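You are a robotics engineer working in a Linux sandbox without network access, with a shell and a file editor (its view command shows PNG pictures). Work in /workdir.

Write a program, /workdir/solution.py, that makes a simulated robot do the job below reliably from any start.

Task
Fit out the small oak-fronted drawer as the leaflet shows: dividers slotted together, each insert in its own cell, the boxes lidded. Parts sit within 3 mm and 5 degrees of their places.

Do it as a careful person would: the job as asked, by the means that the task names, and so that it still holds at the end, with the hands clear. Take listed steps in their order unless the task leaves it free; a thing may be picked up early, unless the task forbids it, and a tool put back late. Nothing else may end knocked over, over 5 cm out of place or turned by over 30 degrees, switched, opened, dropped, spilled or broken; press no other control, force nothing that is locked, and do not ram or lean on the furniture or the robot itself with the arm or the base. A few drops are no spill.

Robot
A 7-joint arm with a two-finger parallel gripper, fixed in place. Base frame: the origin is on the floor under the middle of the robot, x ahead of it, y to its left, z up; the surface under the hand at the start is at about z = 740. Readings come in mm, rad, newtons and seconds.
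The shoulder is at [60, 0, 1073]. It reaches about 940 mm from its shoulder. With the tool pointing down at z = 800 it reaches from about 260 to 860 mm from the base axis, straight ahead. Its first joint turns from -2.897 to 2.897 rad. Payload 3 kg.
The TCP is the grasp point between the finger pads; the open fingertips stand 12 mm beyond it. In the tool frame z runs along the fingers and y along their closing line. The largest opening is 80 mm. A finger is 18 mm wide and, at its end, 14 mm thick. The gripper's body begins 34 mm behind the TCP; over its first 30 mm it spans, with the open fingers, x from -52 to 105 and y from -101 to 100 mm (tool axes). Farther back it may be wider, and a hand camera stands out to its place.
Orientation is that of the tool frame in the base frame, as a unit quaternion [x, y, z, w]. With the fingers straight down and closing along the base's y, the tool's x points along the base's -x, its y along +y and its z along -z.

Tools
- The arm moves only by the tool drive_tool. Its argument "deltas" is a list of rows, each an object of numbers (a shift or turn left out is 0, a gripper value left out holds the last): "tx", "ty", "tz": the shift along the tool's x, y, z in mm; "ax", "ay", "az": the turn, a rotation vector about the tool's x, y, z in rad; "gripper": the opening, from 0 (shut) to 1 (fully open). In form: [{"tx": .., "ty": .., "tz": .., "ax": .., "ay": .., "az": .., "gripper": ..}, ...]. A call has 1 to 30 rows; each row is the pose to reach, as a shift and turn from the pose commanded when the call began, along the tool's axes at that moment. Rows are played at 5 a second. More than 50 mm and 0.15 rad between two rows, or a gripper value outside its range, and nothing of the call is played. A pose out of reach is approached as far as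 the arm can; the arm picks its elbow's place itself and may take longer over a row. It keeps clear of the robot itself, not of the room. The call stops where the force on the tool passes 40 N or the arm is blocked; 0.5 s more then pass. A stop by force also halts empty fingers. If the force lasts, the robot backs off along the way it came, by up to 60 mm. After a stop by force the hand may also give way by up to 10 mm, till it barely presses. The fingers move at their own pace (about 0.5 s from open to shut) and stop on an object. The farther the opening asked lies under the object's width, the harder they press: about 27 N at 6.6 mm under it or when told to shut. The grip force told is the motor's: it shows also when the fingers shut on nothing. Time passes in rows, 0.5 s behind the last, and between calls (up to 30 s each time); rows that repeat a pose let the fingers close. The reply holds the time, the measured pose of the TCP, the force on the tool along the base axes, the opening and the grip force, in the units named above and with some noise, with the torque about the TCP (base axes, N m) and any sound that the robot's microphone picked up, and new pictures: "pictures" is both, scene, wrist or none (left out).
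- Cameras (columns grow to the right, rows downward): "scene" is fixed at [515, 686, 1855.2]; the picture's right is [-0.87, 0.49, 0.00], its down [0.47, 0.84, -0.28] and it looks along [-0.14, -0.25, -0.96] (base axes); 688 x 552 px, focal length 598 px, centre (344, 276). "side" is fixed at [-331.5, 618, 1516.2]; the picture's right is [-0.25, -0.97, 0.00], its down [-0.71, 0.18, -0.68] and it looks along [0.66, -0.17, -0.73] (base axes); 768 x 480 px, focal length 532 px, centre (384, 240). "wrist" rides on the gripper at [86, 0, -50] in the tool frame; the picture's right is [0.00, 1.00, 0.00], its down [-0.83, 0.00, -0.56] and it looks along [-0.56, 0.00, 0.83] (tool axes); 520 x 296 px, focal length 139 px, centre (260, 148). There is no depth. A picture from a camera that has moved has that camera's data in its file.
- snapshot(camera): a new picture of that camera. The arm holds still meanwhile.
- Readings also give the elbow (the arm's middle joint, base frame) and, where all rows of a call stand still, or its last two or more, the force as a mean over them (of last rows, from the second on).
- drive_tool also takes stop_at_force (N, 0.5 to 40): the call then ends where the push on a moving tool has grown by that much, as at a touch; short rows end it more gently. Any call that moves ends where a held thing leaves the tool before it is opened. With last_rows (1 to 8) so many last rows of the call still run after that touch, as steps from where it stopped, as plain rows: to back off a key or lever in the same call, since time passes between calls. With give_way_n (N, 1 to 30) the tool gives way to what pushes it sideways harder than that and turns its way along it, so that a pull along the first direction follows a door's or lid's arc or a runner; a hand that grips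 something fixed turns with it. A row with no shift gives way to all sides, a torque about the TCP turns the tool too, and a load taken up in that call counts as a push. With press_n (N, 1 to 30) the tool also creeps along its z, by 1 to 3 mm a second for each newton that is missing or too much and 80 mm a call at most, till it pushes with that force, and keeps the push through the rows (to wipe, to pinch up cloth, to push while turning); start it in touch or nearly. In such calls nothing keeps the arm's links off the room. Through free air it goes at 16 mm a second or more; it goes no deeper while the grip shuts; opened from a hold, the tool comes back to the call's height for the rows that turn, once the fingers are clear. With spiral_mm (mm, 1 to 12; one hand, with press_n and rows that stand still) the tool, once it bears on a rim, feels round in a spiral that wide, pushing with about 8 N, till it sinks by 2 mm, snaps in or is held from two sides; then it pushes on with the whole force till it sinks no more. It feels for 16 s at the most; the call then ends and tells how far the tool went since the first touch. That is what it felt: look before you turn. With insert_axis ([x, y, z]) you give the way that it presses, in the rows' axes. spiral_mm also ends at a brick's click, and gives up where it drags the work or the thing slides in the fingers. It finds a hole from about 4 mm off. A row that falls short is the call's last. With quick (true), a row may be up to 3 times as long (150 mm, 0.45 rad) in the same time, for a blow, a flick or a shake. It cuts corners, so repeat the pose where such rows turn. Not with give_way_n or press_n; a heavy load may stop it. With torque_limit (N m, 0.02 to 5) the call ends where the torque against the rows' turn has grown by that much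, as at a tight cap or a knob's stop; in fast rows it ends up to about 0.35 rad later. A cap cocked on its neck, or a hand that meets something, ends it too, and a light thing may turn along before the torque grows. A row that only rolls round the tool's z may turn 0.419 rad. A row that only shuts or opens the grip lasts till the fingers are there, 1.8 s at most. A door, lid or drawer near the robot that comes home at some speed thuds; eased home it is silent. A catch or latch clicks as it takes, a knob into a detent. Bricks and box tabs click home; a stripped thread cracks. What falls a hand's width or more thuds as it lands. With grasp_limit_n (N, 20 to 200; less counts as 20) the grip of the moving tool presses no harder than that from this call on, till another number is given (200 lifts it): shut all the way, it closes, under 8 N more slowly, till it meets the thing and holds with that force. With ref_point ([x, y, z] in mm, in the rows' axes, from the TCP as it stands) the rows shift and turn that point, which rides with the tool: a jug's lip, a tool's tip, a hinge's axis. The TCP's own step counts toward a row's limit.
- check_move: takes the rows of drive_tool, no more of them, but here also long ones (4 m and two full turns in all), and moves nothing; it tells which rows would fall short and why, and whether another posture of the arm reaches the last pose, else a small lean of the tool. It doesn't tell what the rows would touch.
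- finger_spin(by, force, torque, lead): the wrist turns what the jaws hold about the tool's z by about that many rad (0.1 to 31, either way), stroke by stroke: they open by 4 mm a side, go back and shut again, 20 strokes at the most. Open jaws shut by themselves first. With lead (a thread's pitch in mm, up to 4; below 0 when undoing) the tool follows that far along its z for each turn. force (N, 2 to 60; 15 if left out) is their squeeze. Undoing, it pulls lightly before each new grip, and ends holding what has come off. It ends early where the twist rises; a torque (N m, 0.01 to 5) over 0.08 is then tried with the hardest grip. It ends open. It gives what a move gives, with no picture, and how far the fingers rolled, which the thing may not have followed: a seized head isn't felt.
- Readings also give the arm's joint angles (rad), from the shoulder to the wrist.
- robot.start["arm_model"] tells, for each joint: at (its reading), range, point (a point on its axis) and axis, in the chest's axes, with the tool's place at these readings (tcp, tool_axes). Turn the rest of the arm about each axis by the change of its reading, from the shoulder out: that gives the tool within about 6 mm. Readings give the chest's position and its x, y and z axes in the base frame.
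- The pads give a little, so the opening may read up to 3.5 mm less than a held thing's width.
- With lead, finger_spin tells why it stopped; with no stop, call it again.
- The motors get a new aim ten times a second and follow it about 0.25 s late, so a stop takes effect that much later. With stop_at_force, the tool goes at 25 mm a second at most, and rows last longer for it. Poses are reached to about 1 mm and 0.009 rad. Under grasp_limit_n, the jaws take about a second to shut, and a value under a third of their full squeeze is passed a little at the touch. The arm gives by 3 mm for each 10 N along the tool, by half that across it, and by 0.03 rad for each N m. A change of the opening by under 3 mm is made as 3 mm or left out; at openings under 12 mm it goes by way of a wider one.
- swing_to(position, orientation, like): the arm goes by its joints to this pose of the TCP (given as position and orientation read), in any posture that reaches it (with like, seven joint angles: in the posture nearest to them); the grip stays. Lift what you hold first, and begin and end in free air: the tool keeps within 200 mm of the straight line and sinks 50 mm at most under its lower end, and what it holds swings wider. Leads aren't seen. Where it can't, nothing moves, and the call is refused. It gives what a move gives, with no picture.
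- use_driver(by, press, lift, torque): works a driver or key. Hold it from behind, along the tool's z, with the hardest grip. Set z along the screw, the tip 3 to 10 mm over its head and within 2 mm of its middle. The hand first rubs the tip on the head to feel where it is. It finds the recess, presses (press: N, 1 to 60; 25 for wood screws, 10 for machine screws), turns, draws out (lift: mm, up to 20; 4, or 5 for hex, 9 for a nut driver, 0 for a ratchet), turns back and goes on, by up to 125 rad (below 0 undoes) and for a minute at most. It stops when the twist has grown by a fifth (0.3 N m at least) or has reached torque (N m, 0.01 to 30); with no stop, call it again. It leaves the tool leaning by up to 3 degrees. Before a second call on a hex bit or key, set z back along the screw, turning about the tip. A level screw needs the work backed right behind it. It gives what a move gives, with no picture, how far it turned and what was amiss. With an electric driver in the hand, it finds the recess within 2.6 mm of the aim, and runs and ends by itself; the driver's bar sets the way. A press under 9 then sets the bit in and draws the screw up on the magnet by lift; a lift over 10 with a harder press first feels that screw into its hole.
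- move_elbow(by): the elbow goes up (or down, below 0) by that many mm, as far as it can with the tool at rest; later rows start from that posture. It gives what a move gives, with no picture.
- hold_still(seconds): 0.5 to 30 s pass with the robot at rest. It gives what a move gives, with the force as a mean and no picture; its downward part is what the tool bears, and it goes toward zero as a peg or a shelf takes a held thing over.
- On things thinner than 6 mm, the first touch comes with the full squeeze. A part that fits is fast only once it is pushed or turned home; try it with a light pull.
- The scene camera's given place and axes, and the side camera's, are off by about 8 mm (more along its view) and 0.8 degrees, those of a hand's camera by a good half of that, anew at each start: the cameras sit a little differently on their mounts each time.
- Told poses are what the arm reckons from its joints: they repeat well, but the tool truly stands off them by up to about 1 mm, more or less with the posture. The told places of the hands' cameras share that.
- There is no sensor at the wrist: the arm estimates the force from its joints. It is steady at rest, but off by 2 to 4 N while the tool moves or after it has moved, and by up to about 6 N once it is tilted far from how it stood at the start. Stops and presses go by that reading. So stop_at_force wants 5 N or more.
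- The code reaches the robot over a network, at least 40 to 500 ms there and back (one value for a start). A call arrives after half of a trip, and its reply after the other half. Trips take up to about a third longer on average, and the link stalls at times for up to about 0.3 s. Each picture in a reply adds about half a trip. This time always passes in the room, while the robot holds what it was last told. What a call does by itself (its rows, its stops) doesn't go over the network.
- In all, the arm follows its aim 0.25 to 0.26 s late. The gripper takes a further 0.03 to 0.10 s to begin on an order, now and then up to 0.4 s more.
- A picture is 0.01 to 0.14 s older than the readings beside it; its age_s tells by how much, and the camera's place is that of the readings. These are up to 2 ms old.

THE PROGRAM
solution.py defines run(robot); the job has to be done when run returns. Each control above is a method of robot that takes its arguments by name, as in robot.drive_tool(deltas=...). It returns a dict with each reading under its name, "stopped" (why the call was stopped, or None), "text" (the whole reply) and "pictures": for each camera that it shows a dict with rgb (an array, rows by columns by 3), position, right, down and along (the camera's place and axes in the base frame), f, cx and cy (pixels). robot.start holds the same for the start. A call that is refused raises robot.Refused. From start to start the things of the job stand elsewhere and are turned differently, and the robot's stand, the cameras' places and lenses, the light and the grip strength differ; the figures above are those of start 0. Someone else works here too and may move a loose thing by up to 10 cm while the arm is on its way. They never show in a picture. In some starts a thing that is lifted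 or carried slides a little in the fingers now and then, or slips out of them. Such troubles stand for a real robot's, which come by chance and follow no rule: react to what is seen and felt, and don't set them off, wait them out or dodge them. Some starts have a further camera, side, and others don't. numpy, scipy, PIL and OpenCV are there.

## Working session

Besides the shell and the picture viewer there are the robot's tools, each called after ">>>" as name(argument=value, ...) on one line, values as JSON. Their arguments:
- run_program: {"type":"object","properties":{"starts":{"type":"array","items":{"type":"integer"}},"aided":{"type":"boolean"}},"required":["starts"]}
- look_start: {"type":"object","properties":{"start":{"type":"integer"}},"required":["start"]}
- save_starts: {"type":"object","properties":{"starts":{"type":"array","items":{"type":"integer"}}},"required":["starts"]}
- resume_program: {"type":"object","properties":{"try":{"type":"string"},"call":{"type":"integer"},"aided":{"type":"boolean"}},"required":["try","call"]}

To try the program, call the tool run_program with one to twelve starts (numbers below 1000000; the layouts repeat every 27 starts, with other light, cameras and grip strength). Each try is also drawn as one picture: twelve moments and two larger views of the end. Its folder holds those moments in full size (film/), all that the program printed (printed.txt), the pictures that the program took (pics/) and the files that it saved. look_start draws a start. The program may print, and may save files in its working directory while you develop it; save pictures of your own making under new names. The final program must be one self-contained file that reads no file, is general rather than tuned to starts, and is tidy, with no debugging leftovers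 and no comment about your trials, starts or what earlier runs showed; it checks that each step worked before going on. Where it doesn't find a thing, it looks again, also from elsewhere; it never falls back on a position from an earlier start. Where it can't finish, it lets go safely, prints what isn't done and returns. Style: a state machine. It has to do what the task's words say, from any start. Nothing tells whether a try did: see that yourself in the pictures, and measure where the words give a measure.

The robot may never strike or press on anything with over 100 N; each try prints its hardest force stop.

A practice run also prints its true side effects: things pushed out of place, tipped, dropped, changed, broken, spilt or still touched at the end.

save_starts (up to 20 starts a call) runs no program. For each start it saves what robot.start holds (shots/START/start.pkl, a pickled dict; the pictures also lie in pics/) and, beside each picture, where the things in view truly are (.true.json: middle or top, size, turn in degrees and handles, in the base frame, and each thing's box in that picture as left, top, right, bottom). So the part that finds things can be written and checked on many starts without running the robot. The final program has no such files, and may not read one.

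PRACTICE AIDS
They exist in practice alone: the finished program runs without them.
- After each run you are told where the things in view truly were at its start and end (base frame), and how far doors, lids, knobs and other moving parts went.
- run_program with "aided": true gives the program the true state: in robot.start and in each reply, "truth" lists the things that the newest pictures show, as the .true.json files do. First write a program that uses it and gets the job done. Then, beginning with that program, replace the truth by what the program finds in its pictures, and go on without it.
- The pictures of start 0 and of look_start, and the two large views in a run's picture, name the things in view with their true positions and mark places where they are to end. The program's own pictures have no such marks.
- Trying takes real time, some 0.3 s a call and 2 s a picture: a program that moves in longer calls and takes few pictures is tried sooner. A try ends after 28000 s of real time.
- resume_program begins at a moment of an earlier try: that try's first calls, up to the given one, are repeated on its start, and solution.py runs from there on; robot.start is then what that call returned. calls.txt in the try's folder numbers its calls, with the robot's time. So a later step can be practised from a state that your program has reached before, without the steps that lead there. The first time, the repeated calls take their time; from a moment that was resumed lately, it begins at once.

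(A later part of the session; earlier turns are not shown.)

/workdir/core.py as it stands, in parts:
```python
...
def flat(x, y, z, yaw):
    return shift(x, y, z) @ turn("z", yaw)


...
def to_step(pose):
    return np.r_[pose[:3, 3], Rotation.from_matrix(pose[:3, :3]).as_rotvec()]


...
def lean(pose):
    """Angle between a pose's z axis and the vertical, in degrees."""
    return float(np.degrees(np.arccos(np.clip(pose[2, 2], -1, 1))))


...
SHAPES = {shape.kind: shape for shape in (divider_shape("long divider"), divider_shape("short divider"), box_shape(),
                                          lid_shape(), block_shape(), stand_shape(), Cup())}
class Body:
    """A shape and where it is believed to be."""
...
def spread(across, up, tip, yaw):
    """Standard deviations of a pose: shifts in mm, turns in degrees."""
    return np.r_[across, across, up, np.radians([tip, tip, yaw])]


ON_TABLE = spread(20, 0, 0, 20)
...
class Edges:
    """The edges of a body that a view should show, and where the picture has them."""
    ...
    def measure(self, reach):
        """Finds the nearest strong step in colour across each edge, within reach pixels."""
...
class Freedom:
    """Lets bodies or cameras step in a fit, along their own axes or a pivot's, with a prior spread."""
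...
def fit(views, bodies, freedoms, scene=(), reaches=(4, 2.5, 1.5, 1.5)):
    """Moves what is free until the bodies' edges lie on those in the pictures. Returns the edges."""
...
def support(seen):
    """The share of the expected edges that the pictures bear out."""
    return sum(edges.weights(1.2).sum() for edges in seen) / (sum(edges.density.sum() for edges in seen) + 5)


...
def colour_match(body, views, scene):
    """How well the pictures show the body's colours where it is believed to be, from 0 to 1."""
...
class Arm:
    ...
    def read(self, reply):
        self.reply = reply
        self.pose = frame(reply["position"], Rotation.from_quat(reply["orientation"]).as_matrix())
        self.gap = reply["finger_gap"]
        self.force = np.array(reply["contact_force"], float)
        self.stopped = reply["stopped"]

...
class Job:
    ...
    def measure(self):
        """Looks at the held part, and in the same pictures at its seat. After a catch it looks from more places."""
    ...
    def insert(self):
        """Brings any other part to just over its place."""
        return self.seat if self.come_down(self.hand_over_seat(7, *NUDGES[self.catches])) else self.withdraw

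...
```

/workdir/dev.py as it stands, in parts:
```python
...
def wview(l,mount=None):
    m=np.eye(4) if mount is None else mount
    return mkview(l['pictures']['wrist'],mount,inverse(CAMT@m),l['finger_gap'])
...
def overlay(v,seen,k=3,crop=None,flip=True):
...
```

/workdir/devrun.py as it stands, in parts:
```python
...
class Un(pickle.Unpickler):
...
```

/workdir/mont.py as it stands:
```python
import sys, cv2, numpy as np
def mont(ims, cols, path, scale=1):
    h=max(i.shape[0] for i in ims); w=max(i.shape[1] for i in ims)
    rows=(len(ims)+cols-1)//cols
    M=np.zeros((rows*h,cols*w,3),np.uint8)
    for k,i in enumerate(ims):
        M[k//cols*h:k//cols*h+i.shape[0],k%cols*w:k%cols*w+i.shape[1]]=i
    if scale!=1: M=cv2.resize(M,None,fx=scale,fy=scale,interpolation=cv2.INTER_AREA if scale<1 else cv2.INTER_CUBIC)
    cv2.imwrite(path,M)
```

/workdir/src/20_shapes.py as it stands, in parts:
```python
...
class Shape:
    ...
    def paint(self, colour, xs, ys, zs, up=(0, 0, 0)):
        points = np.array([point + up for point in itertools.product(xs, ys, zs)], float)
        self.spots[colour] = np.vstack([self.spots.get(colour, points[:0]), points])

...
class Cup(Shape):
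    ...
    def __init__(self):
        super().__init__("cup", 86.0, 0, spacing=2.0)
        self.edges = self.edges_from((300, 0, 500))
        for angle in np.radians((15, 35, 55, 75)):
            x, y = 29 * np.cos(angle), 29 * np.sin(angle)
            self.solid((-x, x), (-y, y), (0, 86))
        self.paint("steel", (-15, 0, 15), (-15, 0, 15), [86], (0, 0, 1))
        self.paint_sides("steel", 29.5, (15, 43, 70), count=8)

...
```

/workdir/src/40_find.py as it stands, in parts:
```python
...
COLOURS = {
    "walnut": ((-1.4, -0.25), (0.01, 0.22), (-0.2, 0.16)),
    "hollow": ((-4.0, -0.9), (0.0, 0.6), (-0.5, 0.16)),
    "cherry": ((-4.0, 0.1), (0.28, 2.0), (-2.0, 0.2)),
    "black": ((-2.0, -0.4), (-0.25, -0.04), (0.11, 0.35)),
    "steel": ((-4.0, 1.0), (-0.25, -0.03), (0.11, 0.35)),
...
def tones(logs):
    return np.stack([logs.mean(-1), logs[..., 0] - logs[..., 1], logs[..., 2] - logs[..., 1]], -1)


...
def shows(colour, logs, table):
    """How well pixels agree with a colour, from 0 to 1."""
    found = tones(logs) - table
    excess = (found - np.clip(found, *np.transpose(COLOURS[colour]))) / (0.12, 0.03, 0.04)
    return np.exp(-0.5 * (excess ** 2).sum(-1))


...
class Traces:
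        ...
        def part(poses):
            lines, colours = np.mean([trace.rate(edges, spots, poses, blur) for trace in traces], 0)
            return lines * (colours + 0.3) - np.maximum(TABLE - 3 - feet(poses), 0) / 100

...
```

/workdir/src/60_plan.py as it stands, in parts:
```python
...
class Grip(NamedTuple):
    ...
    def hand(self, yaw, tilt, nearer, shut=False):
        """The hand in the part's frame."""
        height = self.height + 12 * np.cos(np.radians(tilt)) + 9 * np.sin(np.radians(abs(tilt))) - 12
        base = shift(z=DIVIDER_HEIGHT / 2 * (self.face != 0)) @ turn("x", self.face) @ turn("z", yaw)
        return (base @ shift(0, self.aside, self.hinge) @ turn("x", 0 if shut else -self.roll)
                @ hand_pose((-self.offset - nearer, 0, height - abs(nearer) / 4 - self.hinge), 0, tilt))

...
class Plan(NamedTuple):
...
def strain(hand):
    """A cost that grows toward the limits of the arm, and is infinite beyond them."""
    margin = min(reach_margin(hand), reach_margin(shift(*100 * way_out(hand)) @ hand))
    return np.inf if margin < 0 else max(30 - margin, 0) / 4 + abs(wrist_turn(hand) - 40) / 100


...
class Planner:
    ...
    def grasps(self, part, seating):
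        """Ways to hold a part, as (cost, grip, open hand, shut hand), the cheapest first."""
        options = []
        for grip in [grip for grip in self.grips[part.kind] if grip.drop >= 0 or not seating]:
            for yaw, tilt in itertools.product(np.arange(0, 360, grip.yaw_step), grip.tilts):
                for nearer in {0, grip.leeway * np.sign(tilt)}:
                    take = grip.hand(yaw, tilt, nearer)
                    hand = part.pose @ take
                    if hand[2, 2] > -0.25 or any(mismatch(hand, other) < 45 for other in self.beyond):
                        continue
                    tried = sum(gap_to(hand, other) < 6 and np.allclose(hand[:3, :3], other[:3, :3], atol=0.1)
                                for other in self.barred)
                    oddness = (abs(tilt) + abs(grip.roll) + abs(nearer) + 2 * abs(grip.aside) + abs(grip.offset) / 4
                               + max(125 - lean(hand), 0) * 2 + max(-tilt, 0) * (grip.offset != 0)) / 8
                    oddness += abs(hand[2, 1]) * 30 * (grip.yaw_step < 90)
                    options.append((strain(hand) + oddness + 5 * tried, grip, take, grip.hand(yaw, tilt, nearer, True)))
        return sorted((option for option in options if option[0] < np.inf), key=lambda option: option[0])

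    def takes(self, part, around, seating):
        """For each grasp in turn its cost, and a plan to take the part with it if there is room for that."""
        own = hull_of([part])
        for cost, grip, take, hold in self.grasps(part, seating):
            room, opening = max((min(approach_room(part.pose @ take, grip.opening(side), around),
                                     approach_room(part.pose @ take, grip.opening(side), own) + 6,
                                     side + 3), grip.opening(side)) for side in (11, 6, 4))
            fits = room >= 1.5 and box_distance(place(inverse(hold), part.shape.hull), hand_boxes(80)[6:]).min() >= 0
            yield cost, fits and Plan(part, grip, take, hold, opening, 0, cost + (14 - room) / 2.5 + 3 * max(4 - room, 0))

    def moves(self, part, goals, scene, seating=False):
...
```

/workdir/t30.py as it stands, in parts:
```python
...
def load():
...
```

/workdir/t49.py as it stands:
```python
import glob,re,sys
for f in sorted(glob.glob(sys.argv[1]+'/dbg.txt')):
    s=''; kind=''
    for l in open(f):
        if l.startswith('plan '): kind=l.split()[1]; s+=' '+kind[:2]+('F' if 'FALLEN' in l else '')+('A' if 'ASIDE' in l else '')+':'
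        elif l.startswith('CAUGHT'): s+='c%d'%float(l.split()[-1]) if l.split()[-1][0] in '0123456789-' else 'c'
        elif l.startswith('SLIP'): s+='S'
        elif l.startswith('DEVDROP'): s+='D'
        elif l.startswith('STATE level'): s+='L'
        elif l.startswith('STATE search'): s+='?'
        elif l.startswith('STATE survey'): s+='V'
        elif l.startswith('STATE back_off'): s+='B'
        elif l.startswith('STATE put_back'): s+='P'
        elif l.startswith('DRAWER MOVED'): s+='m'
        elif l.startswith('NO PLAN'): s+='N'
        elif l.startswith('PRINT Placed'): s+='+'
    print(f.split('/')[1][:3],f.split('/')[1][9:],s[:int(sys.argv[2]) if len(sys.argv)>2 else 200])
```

View /workdir/v/a.png

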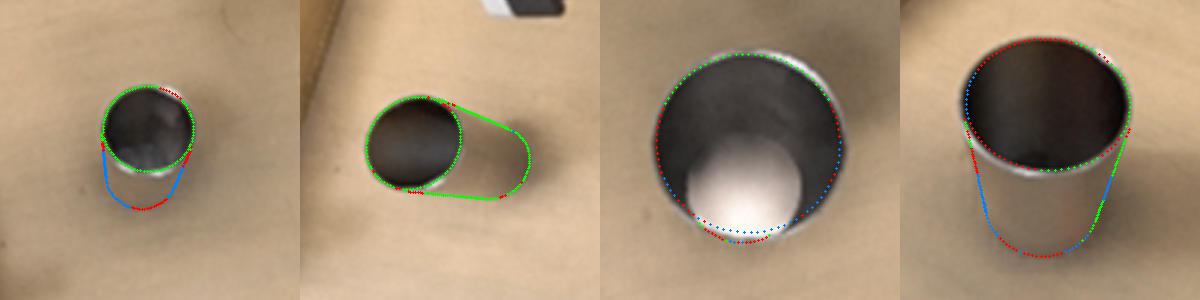

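```bash
cd /workdir && cat > t70.py <<'E'
from dev import *
import devrun,glob,core
L=[x[2] for x in pickle.load(open('runs/037_start216/log.pkl','rb'))]
print(glob.glob('states/*216*'))
S=devrun.Un(open(glob.glob('states/*216*')[0],'rb')).load(); m=S['mount']; print(to_step(m))
ims=[]
for i in (141,143,144,145,158):
    v=wview(L[i],m); b=Body(SHAPES['cup'],flat(565,281,740,0))
    for sig in (ON_TABLE,spread(5,5,0,0),spread(5,5,5,5)):
        b.pose=flat(565,281,740,0)
        e=support(fit([v],[b],[Freedom([b],sig)],[],(8,6,4,2.5,1.5)))
        print(i,round(e,2),round(colour_match(b,[v],S['job']['fixed']),2),to_step(b.pose))
        if i in(144,145) and sig[3]==0: ims.append(overlay(v,[Edges(v,b,[]).measure(1.5)],4,170))
cv2.imwrite('v/a.png',np.hstack(ims[:4]))
E
rm -f v/a.png; python t70.py | tail -20; grep -n "cup" runs/037_start216/dbg.txt | tail -32 | head -24 | cut -c1-200
```

```text
['states/030_start216_287.pkl']
[ 4.58 -0.22  4.05 -0.01 -0.    0.01]
141 0.54 0.95 [565.11 280.96 740.     0.     0.    -0.09]
141 0.54 0.94 [566.06 281.32 737.91   0.     0.     0.  ]
141 0.55 0.94 [564.18 281.38 738.05   0.     0.02   0.  ]
143 0.79 0.59 [564.64 280.85 740.     0.     0.    -0.01]
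143 0.79 0.58 [564.47 280.99 739.7    0.     0.     0.  ]
143 0.79 0.58 [564.22 281.02 739.84   0.     0.    -0.  ]
144 0.64 0.97 [564.28 280.74 740.     0.     0.     0.14]
144 0.63 0.97 [564.09 280.67 740.47   0.     0.     0.  ]
144 0.68 0.97 [568.26 281.72 740.     0.01  -0.05  -0.  ]
145 0.54 0.39 [564.62 281.73 740.     0.     0.    -0.2 ]
145 0.58 0.38 [564.53 281.29 740.64   0.     0.     0.  ]
145 0.59 0.38 [564.32 281.4  740.67   0.     0.     0.  ]
158 0.66 0.97 [564.11 280.87 740.     0.     0.     0.03]
158 0.67 0.97 [564.01 280.82 740.27   0.     0.     0.  ]
158 0.7 0.97 [568.11 281.44 740.06   0.01  -0.05  -0.  ]
73:TOPPLE cup [[  0.93   0.37   0.  ]
77:approach cup True 0.5 0.35 [-1.58  0.03  0.    0.    0.   -0.31]
91:plan cup at (-99, 66) [535.18 362.32 740.  ]   [80.0, 60.0, 0.7] lean 0.0 (0.0, 0.0, 0.0) 0.0 margin 139.39
93:approach cup True 0.57 0.64 [-0.11 -0.21  0.    0.    0.   48.78]
111:sits cup at (-99, 66) 2 True 0.33 [ 0.91  0.39  0.3  -0.  ] 0.33 0.78 [  1.4  -0.1   0.6  -5.6  -4.6 -11.6]
113:PRINT Placed the cup at (-99, 66).
115:TOPPLE cup [[  0.93  -0.37   0.  ]
118:approach cup True 0.64 0.45 [  0.91   0.75   0.     0.     0.   -43.86]
128:sits cup at (99, 66) 5 False 0.07 [-1.19  0.2   0.4   0.01] 0.53 108.8 [  215.8   -19.8    20.1 -1317.2   964.8  -847.1]
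136:plan cup at (99, 66) [618.56 312.9  768.08] FALLEN ASIDE [80.0, 150.0, 12.2] lean 30.22 (0.0, 0.0, 0.0) 0.0 margin 37.38
150:sits cup at (99, 66) 5 False 0.09 [ 0.92 -0.29 -0.02 -0.01] 0.52 107.77 [199.7 -80.8  -7.4  -2.    5.3 797.2]
157:plan cup at (99, 66) [564.22 281.   740.65]   [80.0, 60.0, 0.6] lean 0.0 (0.0, 0.0, 0.0) 0.0 margin 134.31
159:approach cup True 0.21 0.64 [ 0.34  0.2   0.    0.    0.   -1.89]
165:plan cup at (99, 66) [563.98 280.68 740.  ]   [80.0, 30.0, 0.7] lean 0.0 (0.0, 0.0, 0.0) 0.0 margin 134.22
167:approach cup True 0.25 0.64 [0.54 0.78 0.   0.   0.   0.01]
173:plan cup at (99, 66) [564.27 280.93 740.  ]   [80.0, 30.0, 0.6] lean 0.0 (0.0, 0.0, 0.0) 0.0 margin 134.31
175:approach cup True 0.27 0.64 [0.42 0.35 0.   0.   0.   0.01]
181:plan cup at (99, 66) [563.95 280.94 740.  ]   [80.0, 30.0, 0.7] lean 0.0 (0.0, 0.0, 0.0) 0.0 margin 134.24
183:approach cup True 0.25 0.64 [0.49 0.6  0.   0.   0.   0.07]
189:plan cup at (99, 66) [564.26 280.74 740.  ]   [80.0, 30.0, 0.7] lean 0.0 (0.0, 0.0, 0.0) 0.0 margin 134.29
191:approach cup True 0.21 0.64 [0.15 0.97 0.   0.   0.   0.04]
197:plan cup at (99, 66) [564.07 280.92 740.  ]   [80.0, 30.0, 0.7] lean 0.0 (0.0, 0.0, 0.0) 0.0 margin 134.27
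199:approach cup True 0.24 0.64 [0.67 0.6  0.   0.   0.   0.02]
205:plan cup at (99, 66) [564.   280.81 740.  ]   [80.0, 30.0, 0.7] lean 0.0 (0.0, 0.0, 0.0) 0.0 margin 134.24
```

View /workdir/v/a.png

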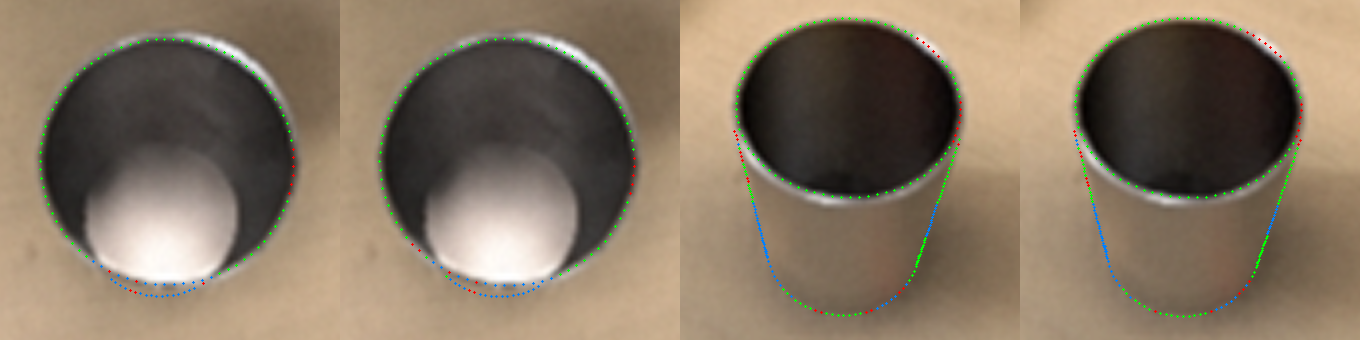

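```bash
cd /workdir && python - <<'E'
import re
def sub(f,a,b):
    s=open(f).read(); assert s.count(a)==1,(f,a,s.count(a)); open(f,'w').write(s.replace(a,b))
sub('src/20_shapes.py','self.paint("steel", (-15, 0, 15)','self.paint("steel or hollow", (-15, 0, 15)')
sub('src/40_find.py','''    found = tones(logs) - table
    excess = (found - np.clip(found, *np.transpose(COLOURS[colour]))) / (0.12, 0.03, 0.04)
    return np.exp(-0.5 * (excess ** 2).sum(-1))
''','''    found = tones(logs) - table
    excess = [found - np.clip(found, *np.transpose(COLOURS[name])) for name in colour.split(" or ")]
    return np.exp(-0.5 * (np.divide(excess, (0.12, 0.03, 0.04)) ** 2).sum(-1)).max(0)
''')
sub('src/60_plan.py','''        options = []
        for grip in [grip for grip in self.grips[part.kind]''','''        options, flattest = [], 105 if "divider" in part.kind else 118
        for grip in [grip for grip in self.grips[part.kind]''')
sub('src/60_plan.py','if hand[2, 2] > -0.25 or any','if lean(hand) < flattest or any')
sub('src/60_plan.py','''                    oddness += abs(hand[2, 1]) * 30 * (grip.yaw_step < 90)
                    options.append((strain(hand) + oddness + 5 * tried, grip, take, grip.hand(yaw, tilt, nearer, True)))
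''','''                    cost = strain(hand) + oddness + abs(hand[2, 1]) * 30 * (grip.yaw_step < 90) + 5 * tried
                    options.append((cost, grip, take, grip.hand(yaw, tilt, nearer, shut=True)))
''')
sub('src/60_plan.py','''            yield cost, fits and Plan(part, grip, take, hold, opening, 0, cost + (14 - room) / 2.5 + 3 * max(4 - room, 0))
''','''            cramp = (14 - room) / 2.5 + 3 * max(4 - room, 0)
            yield cost, fits and Plan(part, grip, take, hold, opening, 0, cost + cramp)
''')
E
./build.sh && ./final.sh; python t70.py | cut -c1-60 | head -18 | tail -15; cat src/00_head.txt; cat > solution.py <<'E'
import sys; sys.path.insert(0,'/workdir')
from devrun import run
E
cat devcfg.json
```

```text
1980 final.py
141 0.54 0.96 [565.11 280.96 740.     0.     0.    -0.09]
141 0.54 0.96 [566.06 281.32 737.91   0.     0.     0.  ]
141 0.55 0.96 [564.18 281.38 738.05   0.     0.02   0.  ]
143 0.79 0.96 [564.64 280.85 740.     0.     0.    -0.01]
143 0.79 0.95 [564.47 280.99 739.7    0.     0.     0.  ]
143 0.79 0.95 [564.22 281.02 739.84   0.     0.    -0.  ]
144 0.64 0.97 [564.28 280.74 740.     0.     0.     0.14]
144 0.63 0.97 [564.09 280.67 740.47   0.     0.     0.  ]
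144 0.68 0.97 [568.26 281.72 740.     0.01  -0.05  -0.  ]
145 0.54 0.96 [564.62 281.73 740.     0.     0.    -0.2 ]
145 0.58 0.96 [564.53 281.29 740.64   0.     0.     0.  ]
145 0.59 0.96 [564.32 281.4  740.67   0.     0.     0.  ]
158 0.66 0.97 [564.11 280.87 740.     0.     0.     0.03]
158 0.67 0.97 [564.01 280.82 740.27   0.     0.     0.  ]
158 0.7 0.97 [568.11 281.44 740.06   0.01  -0.05  -0.  ]
"""Fits out the oak-fronted drawer as its leaflet shows.

Things are found by fitting models of their edges to the wrist camera's pictures. A state machine (Job) takes the
leaflet's steps in turn: it grasps a part, measures it in the fingers and its seat in the same picture, lowers it by
touch and checks it by sight. A part that slips, catches or has been moved is found again and taken anew.
Lengths are in mm, poses are 4 x 4 matrices, and angles are in degrees unless they are part of a step.
"""
{"cap":650}
```

>>> run_program(starts=[221,222,223,224,225,226,227,228,229,230,231,232])

```text
start 221: the program ran to its end; ended at 762 s after 292 calls; force stops 0; side effects: none; picture: runs/038_start221/film.png
truly, at the start (base frame, mm): long divider middle [38.0, 740.0, 766.0], turned 45.0 degrees; long divider middle [127.0, 651.0, 766.0], turned 45.0 degrees; short divider middle [8.0, 770.0, 766.0], turned 45.0 degrees; short divider middle [67.0, 711.0, 766.0], turned 45.0 degrees; short divider middle [97.0, 681.0, 766.0], turned 45.0 degrees; walnut box middle [428.0, 609.0, 768.0], turned 105.0 degrees; walnut lid middle [154.0, 383.0, 754.0], turned 40.0 degrees; walnut box middle [513.0, 224.0, 768.0], turned -71.0 degrees; walnut lid middle [268.0, 270.0, 754.0], turned -138.0 degrees; walnut box middle [713.0, 454.0, 768.0], turned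 -14.0 degrees; walnut lid middle [552.0, 110.0, 754.0], turned -66.0 degrees; steel brush cup middle [522.0, 371.0, 783.0], turned -29.0 degrees; cherry lipstick block middle [564.0, 491.0, 774.0], turned -21.0 degrees; steel brush cup middle [698.0, 177.0, 783.0], turned 1.0 degrees; cherry lipstick block middle [447.0, 319.0, 774.0], turned 111.0 degrees; black ring stand middle [353.0, 229.0, 776.0], turned 95.0 degrees
truly, at the end (base frame, mm): long divider middle [268.0, 479.0, 768.0], turned 135.0 degrees; long divider middle [315.0, 527.0, 768.0], turned 135.0 degrees; short divider middle [338.0, 457.0, 768.0], turned -135.0 degrees; short divider middle [245.0, 550.0, 768.0], turned -135.0 degrees; short divider middle [292.0, 503.0, 768.0], turned -135.0 degrees; walnut box middle [361.0, 434.0, 776.0], turned -135.0 degrees; walnut lid middle [268.0, 527.0, 811.0], turned 135.0 degrees; walnut box middle [269.0, 433.0, 776.0], turned -135.0 degrees; walnut lid middle [361.0, 434.0, 811.0], turned -45.0 degrees; walnut box middle [269.0, 527.0, 776.0], turned 45.0 degrees; walnut lid middle [269.0, 432.0, 811.0], turned -45.0 degrees; steel brush cup middle [268.0, 620.0, 791.0], turned 4.0 degrees; cherry lipstick block middle [362.0, 527.0, 782.0], turned -45.0 degrees; steel brush cup middle [409.0, 480.0, 791.0], turned 18.0 degrees; cherry lipstick block middle [315.0, 573.0, 782.0], turned 135.0 degrees; black ring stand middle [175.0, 525.0, 784.0], turned 135.0 degrees
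The drawer is fitted out.
cpu 89 calls 293

start 222: the program ran to its end; ended at 786 s after 308 calls; force stops 0; side effects: none; picture: runs/038_start222/film.png
truly, at the start (base frame, mm): long divider middle [38.0, 740.0, 766.0], turned 45.0 degrees; long divider middle [127.0, 651.0, 766.0], turned 45.0 degrees; short divider middle [8.0, 770.0, 766.0], turned 45.0 degrees; short divider middle [67.0, 711.0, 766.0], turned 45.0 degrees; short divider middle [97.0, 681.0, 766.0], turned 45.0 degrees; walnut box middle [710.0, 477.0, 768.0], turned 161.0 degrees; walnut lid middle [378.0, 257.0, 754.0], turned -66.0 degrees; walnut box middle [552.0, 429.0, 768.0], turned -41.0 degrees; walnut lid middle [559.0, 69.0, 754.0], turned 115.0 degrees; walnut box middle [667.0, 189.0, 768.0], turned -26.0 degrees; walnut lid middle [424.0, 151.0, 754.0], turned -146.0 degrees; steel brush cup middle [731.0, 322.0, 783.0], turned 145.0 degrees; cherry lipstick block middle [156.0, 381.0, 774.0], turned 24.0 degrees; steel brush cup middle [620.0, 360.0, 783.0], turned -51.0 degrees; cherry lipstick block middle [519.0, 172.0, 774.0], turned -138.0 degrees; black ring stand middle [525.0, 299.0, 776.0], turned -86.0 degrees
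truly, at the end (base frame, mm): long divider middle [268.0, 480.0, 768.0], turned 135.0 degrees; long divider middle [315.0, 526.0, 768.0], turned 135.0 degrees; short divider middle [339.0, 456.0, 768.0], turned -135.0 degrees; short divider middle [245.0, 550.0, 768.0], turned -135.0 degrees; short divider middle [292.0, 503.0, 768.0], turned -135.0 degrees; walnut box middle [269.0, 525.0, 776.0], turned 135.0 degrees; walnut lid middle [268.0, 431.0, 811.0], turned -45.0 degrees; walnut box middle [362.0, 432.0, 776.0], turned -45.0 degrees; walnut lid middle [269.0, 524.0, 811.0], turned 135.0 degrees; walnut box middle [268.0, 432.0, 776.0], turned -45.0 degrees; walnut lid middle [361.0, 431.0, 811.0], turned -135.0 degrees; steel brush cup middle [409.0, 479.0, 791.0], turned 179.0 degrees; cherry lipstick block middle [362.0, 525.0, 782.0], turned 45.0 degrees; steel brush cup middle [269.0, 619.0, 791.0], turned -8.0 degrees; cherry lipstick block middle [315.0, 573.0, 782.0], turned -135.0 degrees; black ring stand middle [175.0, 525.0, 784.0], turned -45.0 degrees
The drawer is fitted out.
cpu 89 calls 309

start 223: the program ran to its end; ended at 800 s after 285 calls; force stops 0; side effects: none; picture: runs/038_start223/film.png
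truly, at the start (base frame, mm): long divider middle [179.0, 740.0, 766.0], turned 45.0 degrees; long divider middle [268.0, 651.0, 766.0], turned 45.0 degrees; short divider middle [149.0, 770.0, 766.0], turned 45.0 degrees; short divider middle [209.0, 711.0, 766.0], turned 45.0 degrees; short divider middle [238.0, 681.0, 766.0], turned 45.0 degrees; walnut box middle [492.0, 245.0, 768.0], turned -72.0 degrees; walnut lid middle [397.0, 282.0, 754.0], turned 63.0 degrees; walnut box middle [714.0, 436.0, 768.0], turned -47.0 degrees; walnut lid middle [561.0, 170.0, 754.0], turned -75.0 degrees; walnut box middle [772.0, 230.0, 768.0], turned 10.0 degrees; walnut lid middle [643.0, 51.0, 754.0], turned -80.0 degrees; steel brush cup middle [723.0, 105.0, 783.0], turned 122.0 degrees; cherry lipstick block middle [584.0, 338.0, 774.0], turned 106.0 degrees; steel brush cup middle [834.0, 401.0, 783.0], turned 169.0 degrees; cherry lipstick block middle [870.0, 176.0, 774.0], turned -133.0 degrees; black ring stand middle [625.0, 248.0, 776.0], turned -59.0 degrees
truly, at the end (base frame, mm): long divider middle [410.0, 479.0, 768.0], turned 135.0 degrees; long divider middle [457.0, 525.0, 768.0], turned 135.0 degrees; short divider middle [479.0, 455.0, 768.0], turned 45.0 degrees; short divider middle [387.0, 549.0, 768.0], turned -135.0 degrees; short divider middle [433.0, 502.0, 768.0], turned -136.0 degrees; walnut box middle [408.0, 432.0, 776.0], turned -136.0 degrees; walnut lid middle [411.0, 526.0, 811.0], turned 134.0 degrees; walnut box middle [411.0, 525.0, 776.0], turned 45.0 degrees; walnut lid middle [408.0, 433.0, 811.0], turned -46.0 degrees; walnut box middle [504.0, 431.0, 776.0], turned 45.0 degrees; walnut lid middle [504.0, 431.0,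 811.0], turned -45.0 degrees; steel brush cup middle [412.0, 619.0, 791.0], turned 165.0 degrees; cherry lipstick block middle [458.0, 571.0, 782.0], turned 134.0 degrees; steel brush cup middle [550.0, 478.0, 791.0], turned -116.0 degrees; cherry lipstick block middle [504.0, 525.0, 782.0], turned 135.0 degrees; black ring stand middle [318.0, 525.0, 784.0], turned -46.0 degrees
The drawer is fitted out.
cpu 76 calls 286

start 224: the program ran to its end; ended at 814 s after 273 calls; force stops 0; side effects: none; picture: runs/038_start224/film.png
truly, at the start (base frame, mm): long divider middle [250.0, 599.0, 766.0], turned 45.0 degrees; long divider middle [339.0, 510.0, 766.0], turned 45.0 degrees; short divider middle [220.0, 629.0, 766.0], turned 45.0 degrees; short divider middle [279.0, 569.0, 766.0], turned 45.0 degrees; short divider middle [309.0, 540.0, 766.0], turned 45.0 degrees; walnut box middle [608.0, 488.0, 768.0], turned 115.0 degrees; walnut lid middle [628.0, 164.0, 754.0], turned -13.0 degrees; walnut box middle [837.0, 117.0, 768.0], turned 52.0 degrees; walnut lid middle [659.0, 54.0, 754.0], turned -41.0 degrees; walnut box middle [701.0, 403.0, 768.0], turned -49.0 degrees; walnut lid middle [758.0, -100.0, 754.0], turned -176.0 degrees; steel brush cup middle [752.0, 285.0, 783.0], turned 35.0 degrees; cherry lipstick block middle [685.0, 233.0, 774.0], turned -50.0 degrees; steel brush cup middle [922.0, 238.0, 783.0], turned 59.0 degrees; cherry lipstick block middle [784.0, 24.0, 774.0], turned -160.0 degrees; black ring stand middle [717.0, 124.0, 776.0], turned -57.0 degrees
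truly, at the end (base frame, mm): long divider middle [479.0, 336.0, 768.0], turned 135.0 degrees; long divider middle [525.0, 383.0, 768.0], turned 135.0 degrees; short divider middle [549.0, 313.0, 768.0], turned 45.0 degrees; short divider middle [455.0, 407.0, 768.0], turned 45.0 degrees; short divider middle [502.0, 359.0, 768.0], turned 45.0 degrees; walnut box middle [478.0, 289.0, 776.0], turned 135.0 degrees; walnut lid middle [478.0, 382.0, 811.0], turned -44.0 degrees; walnut box middle [572.0, 288.0, 776.0], turned 135.0 degrees; walnut lid middle [478.0, 290.0, 811.0], turned -45.0 degrees; walnut box middle [478.0, 383.0, 776.0], turned -134.0 degrees; walnut lid middle [572.0, 288.0, 811.0], turned -135.0 degrees; steel brush cup middle [479.0, 477.0, 791.0], turned 51.0 degrees; cherry lipstick block middle [525.0, 429.0, 782.0], turned -45.0 degrees; steel brush cup middle [618.0, 336.0, 791.0], turned 76.0 degrees; cherry lipstick block middle [572.0, 382.0, 782.0], turned -135.0 degrees; black ring stand middle [385.0, 383.0, 784.0], turned -45.0 degrees
The drawer is fitted out.
cpu 79 calls 274

start 225: the program ran to its end; ended at 872 s after 292 calls; force stops 0; side effects: none; picture: runs/038_start225/film.png
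truly, at the start (base frame, mm): long divider middle [38.0, 740.0, 766.0], turned 45.0 degrees; long divider middle [127.0, 651.0, 766.0], turned 45.0 degrees; short divider middle [8.0, 770.0, 766.0], turned 45.0 degrees; short divider middle [67.0, 711.0, 766.0], turned 45.0 degrees; short divider middle [97.0, 681.0, 766.0], turned 45.0 degrees; walnut box middle [587.0, 85.0, 768.0], turned -70.0 degrees; walnut lid middle [132.0, 404.0, 754.0], turned 50.0 degrees; walnut box middle [501.0, 279.0, 768.0], turned 103.0 degrees; walnut lid middle [375.0, 266.0, 754.0], turned -38.0 degrees; walnut box middle [546.0, 182.0, 768.0], turned -51.0 degrees; walnut lid middle [697.0, 187.0, 754.0], turned 126.0 degrees; steel brush cup middle [514.0, 521.0, 783.0], turned -89.0 degrees; cherry lipstick block middle [743.0, 499.0, 774.0], turned -98.0 degrees; steel brush cup middle [414.0, 153.0, 783.0], turned 108.0 degrees; cherry lipstick block middle [717.0, 344.0, 774.0], turned -74.0 degrees; black ring stand middle [485.0, 391.0, 776.0], turned 138.0 degrees
truly, at the end (base frame, mm): long divider middle [269.0, 480.0, 768.0], turned 135.0 degrees; long divider middle [315.0, 527.0, 768.0], turned 135.0 degrees; short divider middle [338.0, 457.0, 768.0], turned -135.0 degrees; short divider middle [246.0, 550.0, 768.0], turned -135.0 degrees; short divider middle [292.0, 504.0, 768.0], turned -135.0 degrees; walnut box middle [269.0, 526.0, 776.0], turned 45.0 degrees; walnut lid middle [269.0, 527.0, 811.0], turned 135.0 degrees; walnut box middle [268.0, 434.0, 776.0], turned 45.0 degrees; walnut lid middle [268.0, 434.0, 811.0], turned -45.0 degrees; walnut box middle [363.0, 433.0, 776.0], turned 45.0 degrees; walnut lid middle [362.0, 433.0, 811.0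], turned 135.0 degrees; steel brush cup middle [269.0, 620.0, 791.0], turned -80.0 degrees; cherry lipstick block middle [363.0, 527.0, 782.0], turned 45.0 degrees; steel brush cup middle [408.0, 481.0, 791.0], turned 123.0 degrees; cherry lipstick block middle [316.0, 573.0, 782.0], turned -45.0 degrees; black ring stand middle [176.0, 527.0, 784.0], turned 135.0 degrees
The drawer is fitted out.
cpu 88 calls 293

start 226: the program ran to its end; ended at 804 s after 292 calls; force stops 0; side effects: none; picture: runs/038_start226/film.png
truly, at the start (base frame, mm): long divider middle [600.0, 247.0, 766.0], turned 0.0 degrees; long divider middle [600.0, 121.0, 766.0], turned 0.0 degrees; short divider middle [600.0, 289.0, 766.0], turned 0.0 degrees; short divider middle [600.0, 205.0, 766.0], turned 0.0 degrees; short divider middle [600.0, 163.0, 766.0], turned 0.0 degrees; walnut box middle [727.0, -541.0, 768.0], turned -93.0 degrees; walnut lid middle [448.0, -321.0, 754.0], turned -4.0 degrees; walnut box middle [713.0, -408.0, 768.0], turned -87.0 degrees; walnut lid middle [530.0, -396.0, 754.0], turned -176.0 degrees; walnut box middle [580.0, -527.0, 768.0], turned 148.0 degrees; walnut lid middle [443.0, -443.0, 754.0], turned -82.0 degrees; steel brush cup middle [885.0, -359.0, 783.0], turned -20.0 degrees; cherry lipstick block middle [431.0, -234.0, 774.0], turned -20.0 degrees; steel brush cup middle [595.0, -312.0, 783.0], turned 20.0 degrees; cherry lipstick block middle [769.0, -246.0, 774.0], turned 76.0 degrees; black ring stand middle [458.0, -629.0, 776.0], turned -139.0 degrees
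truly, at the end (base frame, mm): long divider middle [576.0, -103.0, 768.0], turned 90.0 degrees; long divider middle [643.0, -103.0, 768.0], turned 90.0 degrees; short divider middle [610.0, -168.0, 768.0], turned 0.0 degrees; short divider middle [610.0, -37.0, 768.0], turned 0.0 degrees; short divider middle [610.0, -103.0, 768.0], turned 0.0 degrees; walnut box middle [609.0, -71.0, 776.0], turned 0.0 degrees; walnut lid middle [608.0, -71.0, 811.0], turned 0.0 degrees; walnut box middle [544.0, -136.0, 776.0], turned -90.0 degrees; walnut lid middle [544.0, -136.0, 811.0], turned -179.0 degrees; walnut box middle [609.0, -200.0, 776.0], turned -90.0 degrees; walnut lid middle [608.0, -200.0, 811.0], turned -90.0 degrees; steel brush cup middle [676.0, -202.0, 791.0], turned -15.0 degrees; cherry lipstick block middle [676.0, -136.0, 782.0], turned 0.0 degrees; steel brush cup middle [676.0, -4.0, 791.0], turned 34.0 degrees; cherry lipstick block middle [676.0, -70.0, 782.0], turned 90.0 degrees; black ring stand middle [543.0, -4.0, 784.0], turned -90.0 degrees
The drawer is fitted out.
cpu 86 calls 293

start 227: the program ran to its end; ended at 726 s after 271 calls; force stops 0; side effects: none; picture: runs/038_start227/film.png
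truly, at the start (base frame, mm): long divider middle [108.0, 599.0, 766.0], turned 45.0 degrees; long divider middle [197.0, 510.0, 766.0], turned 45.0 degrees; short divider middle [78.0, 629.0, 766.0], turned 45.0 degrees; short divider middle [138.0, 569.0, 766.0], turned 45.0 degrees; short divider middle [168.0, 540.0, 766.0], turned 45.0 degrees; walnut box middle [530.0, 192.0, 768.0], turned 139.0 degrees; walnut lid middle [440.0, 67.0, 754.0], turned -22.0 degrees; walnut box middle [721.0, 328.0, 768.0], turned 71.0 degrees; walnut lid middle [651.0, 134.0, 754.0], turned -84.0 degrees; walnut box middle [654.0, -83.0, 768.0], turned 95.0 degrees; walnut lid middle [515.0, -3.0, 754.0], turned -56.0 degrees; steel brush cup middle [439.0, 524.0, 783.0], turned -152.0 degrees; cherry lipstick block middle [781.0, 204.0, 774.0], turned 48.0 degrees; steel brush cup middle [785.0, 80.0, 783.0], turned -145.0 degrees; cherry lipstick block middle [593.0, 42.0, 774.0], turned -42.0 degrees; black ring stand middle [589.0, 278.0, 776.0], turned -52.0 degrees
truly, at the end (base frame, mm): long divider middle [339.0, 337.0, 768.0], turned 135.0 degrees; long divider middle [386.0, 383.0, 768.0], turned 135.0 degrees; short divider middle [409.0, 313.0, 768.0], turned 45.0 degrees; short divider middle [316.0, 407.0, 768.0], turned -135.0 degrees; short divider middle [363.0, 360.0, 768.0], turned -135.0 degrees; walnut box middle [339.0, 289.0, 776.0], turned 134.0 degrees; walnut lid middle [339.0, 289.0, 811.0], turned 44.0 degrees; walnut box middle [432.0, 289.0, 776.0], turned 135.0 degrees; walnut lid middle [431.0, 288.0, 811.0], turned -45.0 degrees; walnut box middle [340.0, 383.0, 776.0], turned -135.0 degrees; walnut lid middle [340.0, 383.0, 811.0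], turned -45.0 degrees; steel brush cup middle [340.0, 476.0, 791.0], turned -147.0 degrees; cherry lipstick block middle [433.0, 383.0, 782.0], turned 45.0 degrees; steel brush cup middle [480.0, 336.0, 791.0], turned -125.0 degrees; cherry lipstick block middle [386.0, 429.0, 782.0], turned 45.0 degrees; black ring stand middle [245.0, 383.0, 784.0], turned -45.0 degrees
The drawer is fitted out.
cpu 75 calls 272

start 228: the program ran to its end; ended at 665 s after 271 calls; force stops 0; side effects: none; picture: runs/038_start228/film.png
truly, at the start (base frame, mm): long divider middle [108.0, 740.0, 766.0], turned 45.0 degrees; long divider middle [197.0, 651.0, 766.0], turned 45.0 degrees; short divider middle [79.0, 770.0, 766.0], turned 45.0 degrees; short divider middle [138.0, 711.0, 766.0], turned 45.0 degrees; short divider middle [168.0, 681.0, 766.0], turned 45.0 degrees; walnut box middle [570.0, 241.0, 768.0], turned 53.0 degrees; walnut lid middle [417.0, 265.0, 754.0], turned -40.0 degrees; walnut box middle [626.0, 37.0, 768.0], turned 154.0 degrees; walnut lid middle [484.0, 191.0, 754.0], turned -123.0 degrees; walnut box middle [753.0, 186.0, 768.0], turned 4.0 degrees; walnut lid middle [509.0, 93.0, 754.0], turned 62.0 degrees; steel brush cup middle [709.0, 470.0, 783.0], turned 141.0 degrees; cherry lipstick block middle [540.0, 375.0, 774.0], turned -61.0 degrees; steel brush cup middle [603.0, 488.0, 783.0], turned 50.0 degrees; cherry lipstick block middle [682.0, 286.0, 774.0], turned 155.0 degrees; black ring stand middle [815.0, 338.0, 776.0], turned 122.0 degrees
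truly, at the end (base frame, mm): long divider middle [340.0, 479.0, 768.0], turned 135.0 degrees; long divider middle [386.0, 526.0, 768.0], turned 135.0 degrees; short divider middle [410.0, 456.0, 768.0], turned -135.0 degrees; short divider middle [316.0, 549.0, 768.0], turned -135.0 degrees; short divider middle [363.0, 503.0, 768.0], turned -135.0 degrees; walnut box middle [340.0, 432.0, 776.0], turned 45.0 degrees; walnut lid middle [341.0, 524.0, 811.0], turned -45.0 degrees; walnut box middle [433.0, 432.0, 776.0], turned -135.0 degrees; walnut lid middle [341.0, 432.0, 811.0], turned -135.0 degrees; walnut box middle [340.0, 525.0, 776.0], turned 45.0 degrees; walnut lid middle [432.0, 431.0, 811.0], turned 135.0 degrees; steel brush cup middle [480.0, 480.0, 791.0], turned 178.0 degrees; cherry lipstick block middle [387.0, 572.0, 782.0], turned -45.0 degrees; steel brush cup middle [340.0, 619.0, 791.0], turned 99.0 degrees; cherry lipstick block middle [434.0, 526.0, 782.0], turned -135.0 degrees; black ring stand middle [246.0, 525.0, 784.0], turned 135.0 degrees
The drawer is fitted out.
cpu 71 calls 272

start 229: the program ran to its end; ended at 795 s after 280 calls; force stops 0; side effects: none; picture: runs/038_start229/film.png
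truly, at the start (base frame, mm): long divider middle [214.0, 634.0, 766.0], turned 45.0 degrees; long divider middle [303.0, 545.0, 766.0], turned 45.0 degrees; short divider middle [185.0, 664.0, 766.0], turned 45.0 degrees; short divider middle [244.0, 605.0, 766.0], turned 45.0 degrees; short divider middle [274.0, 575.0, 766.0], turned 45.0 degrees; walnut box middle [764.0, 249.0, 768.0], turned 69.0 degrees; walnut lid middle [520.0, 151.0, 754.0], turned -45.0 degrees; walnut box middle [661.0, 287.0, 768.0], turned -38.0 degrees; walnut lid middle [603.0, 81.0, 754.0], turned -60.0 degrees; walnut box middle [797.0, 152.0, 768.0], turned -32.0 degrees; walnut lid middle [708.0, -61.0, 754.0], turned -28.0 degrees; steel brush cup middle [729.0, 337.0, 783.0], turned -43.0 degrees; cherry lipstick block middle [596.0, 193.0, 774.0], turned -52.0 degrees; steel brush cup middle [931.0, 234.0, 783.0], turned 109.0 degrees; cherry lipstick block middle [737.0, 50.0, 774.0], turned 20.0 degrees; black ring stand middle [889.0, 109.0, 776.0], turned 155.0 degrees
truly, at the end (base frame, mm): long divider middle [444.0, 372.0, 768.0], turned 135.0 degrees; long divider middle [490.0, 419.0, 768.0], turned 135.0 degrees; short divider middle [514.0, 349.0, 768.0], turned 45.0 degrees; short divider middle [421.0, 442.0, 768.0], turned -135.0 degrees; short divider middle [467.0, 396.0, 768.0], turned 45.0 degrees; walnut box middle [444.0, 324.0, 776.0], turned 45.0 degrees; walnut lid middle [444.0, 324.0, 811.0], turned -45.0 degrees; walnut box middle [444.0, 417.0, 776.0], turned -45.0 degrees; walnut lid middle [537.0, 324.0, 811.0], turned -45.0 degrees; walnut box middle [537.0, 325.0, 776.0], turned 45.0 degrees; walnut lid middle [444.0, 417.0, 811.0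], turned 45.0 degrees; steel brush cup middle [444.0, 512.0, 791.0], turned -21.0 degrees; cherry lipstick block middle [490.0, 466.0, 782.0], turned -45.0 degrees; steel brush cup middle [584.0, 372.0, 791.0], turned 149.0 degrees; cherry lipstick block middle [537.0, 418.0, 782.0], turned 45.0 degrees; black ring stand middle [349.0, 419.0, 784.0], turned 45.0 degrees
The drawer is fitted out.
cpu 84 calls 281

start 230: the program ran to its end; ended at 810 s after 295 calls; force stops 1, the hardest at 40 N; side effects: none; picture: runs/038_start230/film.png
truly, at the start (base frame, mm): long divider middle [37.0, 740.0, 766.0], turned 45.0 degrees; long divider middle [127.0, 651.0, 766.0], turned 45.0 degrees; short divider middle [8.0, 770.0, 766.0], turned 45.0 degrees; short divider middle [67.0, 711.0, 766.0], turned 45.0 degrees; short divider middle [97.0, 681.0, 766.0], turned 45.0 degrees; walnut box middle [670.0, 538.0, 768.0], turned 136.0 degrees; walnut lid middle [345.0, 211.0, 754.0], turned -66.0 degrees; walnut box middle [498.0, 287.0, 768.0], turned 145.0 degrees; walnut lid middle [476.0, 198.0, 754.0], turned -45.0 degrees; walnut box middle [752.0, 365.0, 768.0], turned -36.0 degrees; walnut lid middle [505.0, 80.0, 754.0], turned 94.0 degrees; steel brush cup middle [562.0, 371.0, 783.0], turned -51.0 degrees; cherry lipstick block middle [649.0, 146.0, 774.0], turned 10.0 degrees; steel brush cup middle [537.0, 551.0, 783.0], turned -29.0 degrees; cherry lipstick block middle [588.0, 221.0, 774.0], turned 87.0 degrees; black ring stand middle [386.0, 289.0, 776.0], turned 131.0 degrees
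truly, at the end (base frame, mm): long divider middle [268.0, 479.0, 768.0], turned 135.0 degrees; long divider middle [315.0, 526.0, 768.0], turned 135.0 degrees; short divider middle [338.0, 456.0, 768.0], turned -135.0 degrees; short divider middle [244.0, 549.0, 768.0], turned -135.0 degrees; short divider middle [292.0, 503.0, 768.0], turned -135.0 degrees; walnut box middle [268.0, 525.0, 776.0], turned -135.0 degrees; walnut lid middle [268.0, 431.0, 811.0], turned -45.0 degrees; walnut box middle [268.0, 431.0, 776.0], turned 135.0 degrees; walnut lid middle [269.0, 525.0, 811.0], turned 44.0 degrees; walnut box middle [362.0, 432.0, 776.0], turned 45.0 degrees; walnut lid middle [361.0, 432.0, 811.0], turned 135.0 degrees; steel brush cup middle [408.0, 479.0, 791.0], turned -65.0 degrees; cherry lipstick block middle [361.0, 526.0, 782.0], turned 45.0 degrees; steel brush cup middle [268.0, 619.0, 791.0], turned -16.0 degrees; cherry lipstick block middle [314.0, 572.0, 782.0], turned 135.0 degrees; black ring stand middle [175.0, 526.0, 784.0], turned 135.0 degrees
The drawer is fitted out.
cpu 96 calls 296

start 231: the program ran to its end; ended at 845 s after 314 calls; force stops 0; side effects: none; picture: runs/038_start231/film.png
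truly, at the start (base frame, mm): long divider middle [285.0, 634.0, 766.0], turned 45.0 degrees; long divider middle [374.0, 545.0, 766.0], turned 45.0 degrees; short divider middle [255.0, 664.0, 766.0], turned 45.0 degrees; short divider middle [315.0, 605.0, 766.0], turned 45.0 degrees; short divider middle [344.0, 575.0, 766.0], turned 45.0 degrees; walnut box middle [702.0, 271.0, 768.0], turned -45.0 degrees; walnut lid middle [579.0, 110.0, 754.0], turned -75.0 degrees; walnut box middle [738.0, 140.0, 768.0], turned 45.0 degrees; walnut lid middle [848.0, 11.0, 754.0], turned -123.0 degrees; walnut box middle [766.0, -55.0, 768.0], turned -10.0 degrees; walnut lid middle [681.0, 55.0, 754.0], turned 0.0 degrees; steel brush cup middle [886.0, 347.0, 783.0], turned -67.0 degrees; cherry lipstick block middle [652.0, 174.0, 774.0], turned -54.0 degrees; steel brush cup middle [922.0, 211.0, 783.0], turned 175.0 degrees; cherry lipstick block middle [826.0, 158.0, 774.0], turned -48.0 degrees; black ring stand middle [809.0, 291.0, 776.0], turned -147.0 degrees
truly, at the end (base frame, mm): long divider middle [514.0, 371.0, 768.0], turned 135.0 degrees; long divider middle [561.0, 418.0, 768.0], turned 135.0 degrees; short divider middle [584.0, 348.0, 768.0], turned 45.0 degrees; short divider middle [491.0, 442.0, 768.0], turned 45.0 degrees; short divider middle [538.0, 395.0, 768.0], turned 45.0 degrees; walnut box middle [513.0, 324.0, 776.0], turned -135.0 degrees; walnut lid middle [514.0, 323.0, 811.0], turned -45.0 degrees; walnut box middle [608.0, 324.0, 776.0], turned 135.0 degrees; walnut lid middle [513.0, 418.0, 811.0], turned -46.0 degrees; walnut box middle [513.0, 418.0, 776.0], turned -45.0 degrees; walnut lid middle [608.0, 323.0, 811.0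], turned 45.0 degrees; steel brush cup middle [886.0, 347.0, 783.0], turned -67.0 degrees; cherry lipstick block middle [561.0, 465.0, 782.0], turned -46.0 degrees; steel brush cup middle [996.0, 266.0, 769.0], turned 127.0 degrees; cherry lipstick block middle [607.0, 418.0, 782.0], turned -45.0 degrees; black ring stand middle [421.0, 418.0, 784.0], turned -46.0 degrees
Cannot go on: the cup at (-99, 66) was not found, reached or got in, in 8 tries
Not done: cup at (-99, 66); cup at (99, 66)
cpu 111 calls 315

start 232: the program ran to its end; ended at 707 s after 266 calls; force stops 0; side effects: none; picture: runs/038_start232/film.png
truly, at the start (base frame, mm): long divider middle [250.0, 599.0, 766.0], turned 45.0 degrees; long divider middle [339.0, 510.0, 766.0], turned 45.0 degrees; short divider middle [220.0, 629.0, 766.0], turned 45.0 degrees; short divider middle [279.0, 569.0, 766.0], turned 45.0 degrees; short divider middle [309.0, 540.0, 766.0], turned 45.0 degrees; walnut box middle [699.0, 213.0, 768.0], turned -45.0 degrees; walnut lid middle [478.0, 126.0, 754.0], turned -60.0 degrees; walnut box middle [844.0, 369.0, 768.0], turned 141.0 degrees; walnut lid middle [628.0, 37.0, 754.0], turned 68.0 degrees; walnut box middle [797.0, 195.0, 768.0], turned -65.0 degrees; walnut lid middle [716.0, -41.0, 754.0], turned 0.0 degrees; steel brush cup middle [912.0, 219.0, 783.0], turned -173.0 degrees; cherry lipstick block middle [618.0, 170.0, 774.0], turned 86.0 degrees; steel brush cup middle [911.0, 38.0, 783.0], turned 26.0 degrees; cherry lipstick block middle [777.0, 42.0, 774.0], turned 35.0 degrees; black ring stand middle [679.0, 454.0, 776.0], turned -137.0 degrees
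truly, at the end (base frame, mm): long divider middle [478.0, 337.0, 768.0], turned 135.0 degrees; long divider middle [525.0, 383.0, 768.0], turned 135.0 degrees; short divider middle [548.0, 314.0, 768.0], turned 45.0 degrees; short divider middle [455.0, 407.0, 768.0], turned 45.0 degrees; short divider middle [502.0, 360.0, 768.0], turned 45.0 degrees; walnut box middle [478.0, 290.0, 776.0], turned -45.0 degrees; walnut lid middle [478.0, 383.0, 811.0], turned -45.0 degrees; walnut box middle [478.0, 383.0, 776.0], turned -135.0 degrees; walnut lid middle [573.0, 291.0, 811.0], turned 135.0 degrees; walnut box middle [573.0, 290.0, 776.0], turned 45.0 degrees; walnut lid middle [478.0, 290.0, 811.0], turned 45.0 degrees; steel brush cup middle [617.0, 337.0, 791.0], turned -136.0 degrees; cherry lipstick block middle [525.0, 431.0, 782.0], turned 135.0 degrees; steel brush cup middle [477.0, 476.0, 791.0], turned 68.0 degrees; cherry lipstick block middle [572.0, 384.0, 782.0], turned 45.0 degrees; black ring stand middle [384.0, 383.0, 784.0], turned -135.0 degrees
The drawer is fitted out.
cpu 82 calls 267
```

```bash
cd /workdir && python t49.py 'runs/038_*' 150 | head -90
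```

```text
038 221 V lo:+ lo:+ sh:m+ sh:+ sh:+ bo:+ bo:+ bo:+ li:+ li:?+ li:+ st:+ bl:S? bl:+ bl:+ cu:+ cu:+
038 222 V lo:+ lo:+ sh:+ sh:+ sh:+ bo:+ bo:+ bo:S? bo:+ li:+ li:m+ li:+ st:+ bl:+ bl:BV bl:BV bl:+ cu:+ cu:+
038 223 V lo:c3L+ lo:+ sh:+ sh:m+ sh:m+ bo: bo:+ bo:+ bo:+ li:+ li:+ li:+ st:+ bl:+ bl:+ cu:+ cu:+
038 224 V lo:+ lo:+ sh:+ sh:+ sh:+ bo:+ bo:+ bo: bo:+ li:+ li:+ li:+ st:+ bl:+ bl:+ cu:+ cu:+
038 225 V lo:+ lo:S? lo:+ sh:+ sh:+ sh:+ bo:m+ bo:S? bo:+ bo:+ li:+ li:+ li:+ st:+ bl:+ bl:+ cu:+ cu:+
038 226 V lo:+ lo:+ sh:+ sh:+ sh:+ bo:+ bo:+ bo:+ li:c5+ li:m+ li:+ st:?+ bl:+ bl:+ cu:+ cuA: cu:+
038 227 V lo:+ lo:+ sh:+ sh:m+ sh:+ bo:+ bo:+ bo:+ li:+ li:+ li:+ st:?+ bl:+ bl:+ cu:+ cu:+
038 228 V lo:+ lo:+ sh:m+ sh:+ sh:+ bo:+ bo:+ bo: bo:+ li:+ li:+ li:+ st:+ bl:+ bl:+ cu:+ cu:+
038 229 V lo:+ lo:+ sh:+ sh:+ sh:+ bo:+ bo:+ bo:+ li:+ li:+ li:+ st:?+ bl:+ bl:+ cu:+ cuA: cu:+
038 230 V lo:+ lo:+ sh:+ sh:mc6Lm+ sh:+ bo: bo:+ bo:+ bo:+ li:?+ li:+ li:?+ st:+ bl:+ bl:+ cu:+ cu:+
038 231 V lo:+ lo:mm+ sh:c16Lm+ sh:+ sh:+ bo:+ bo:+ bo:+ li:+ li:S? li:+ li:S? li:+ st:+ bl:+ bl:+ cu:S?NVN?NVN?NVN?NV
038 232 V lo:+ lo:+ sh:+ sh:+ sh:+ bo:+ bo:+ bo:+ li:+ li:+ li:+ st:?+ bl:+ bl:+ cu:+ cu:+
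```

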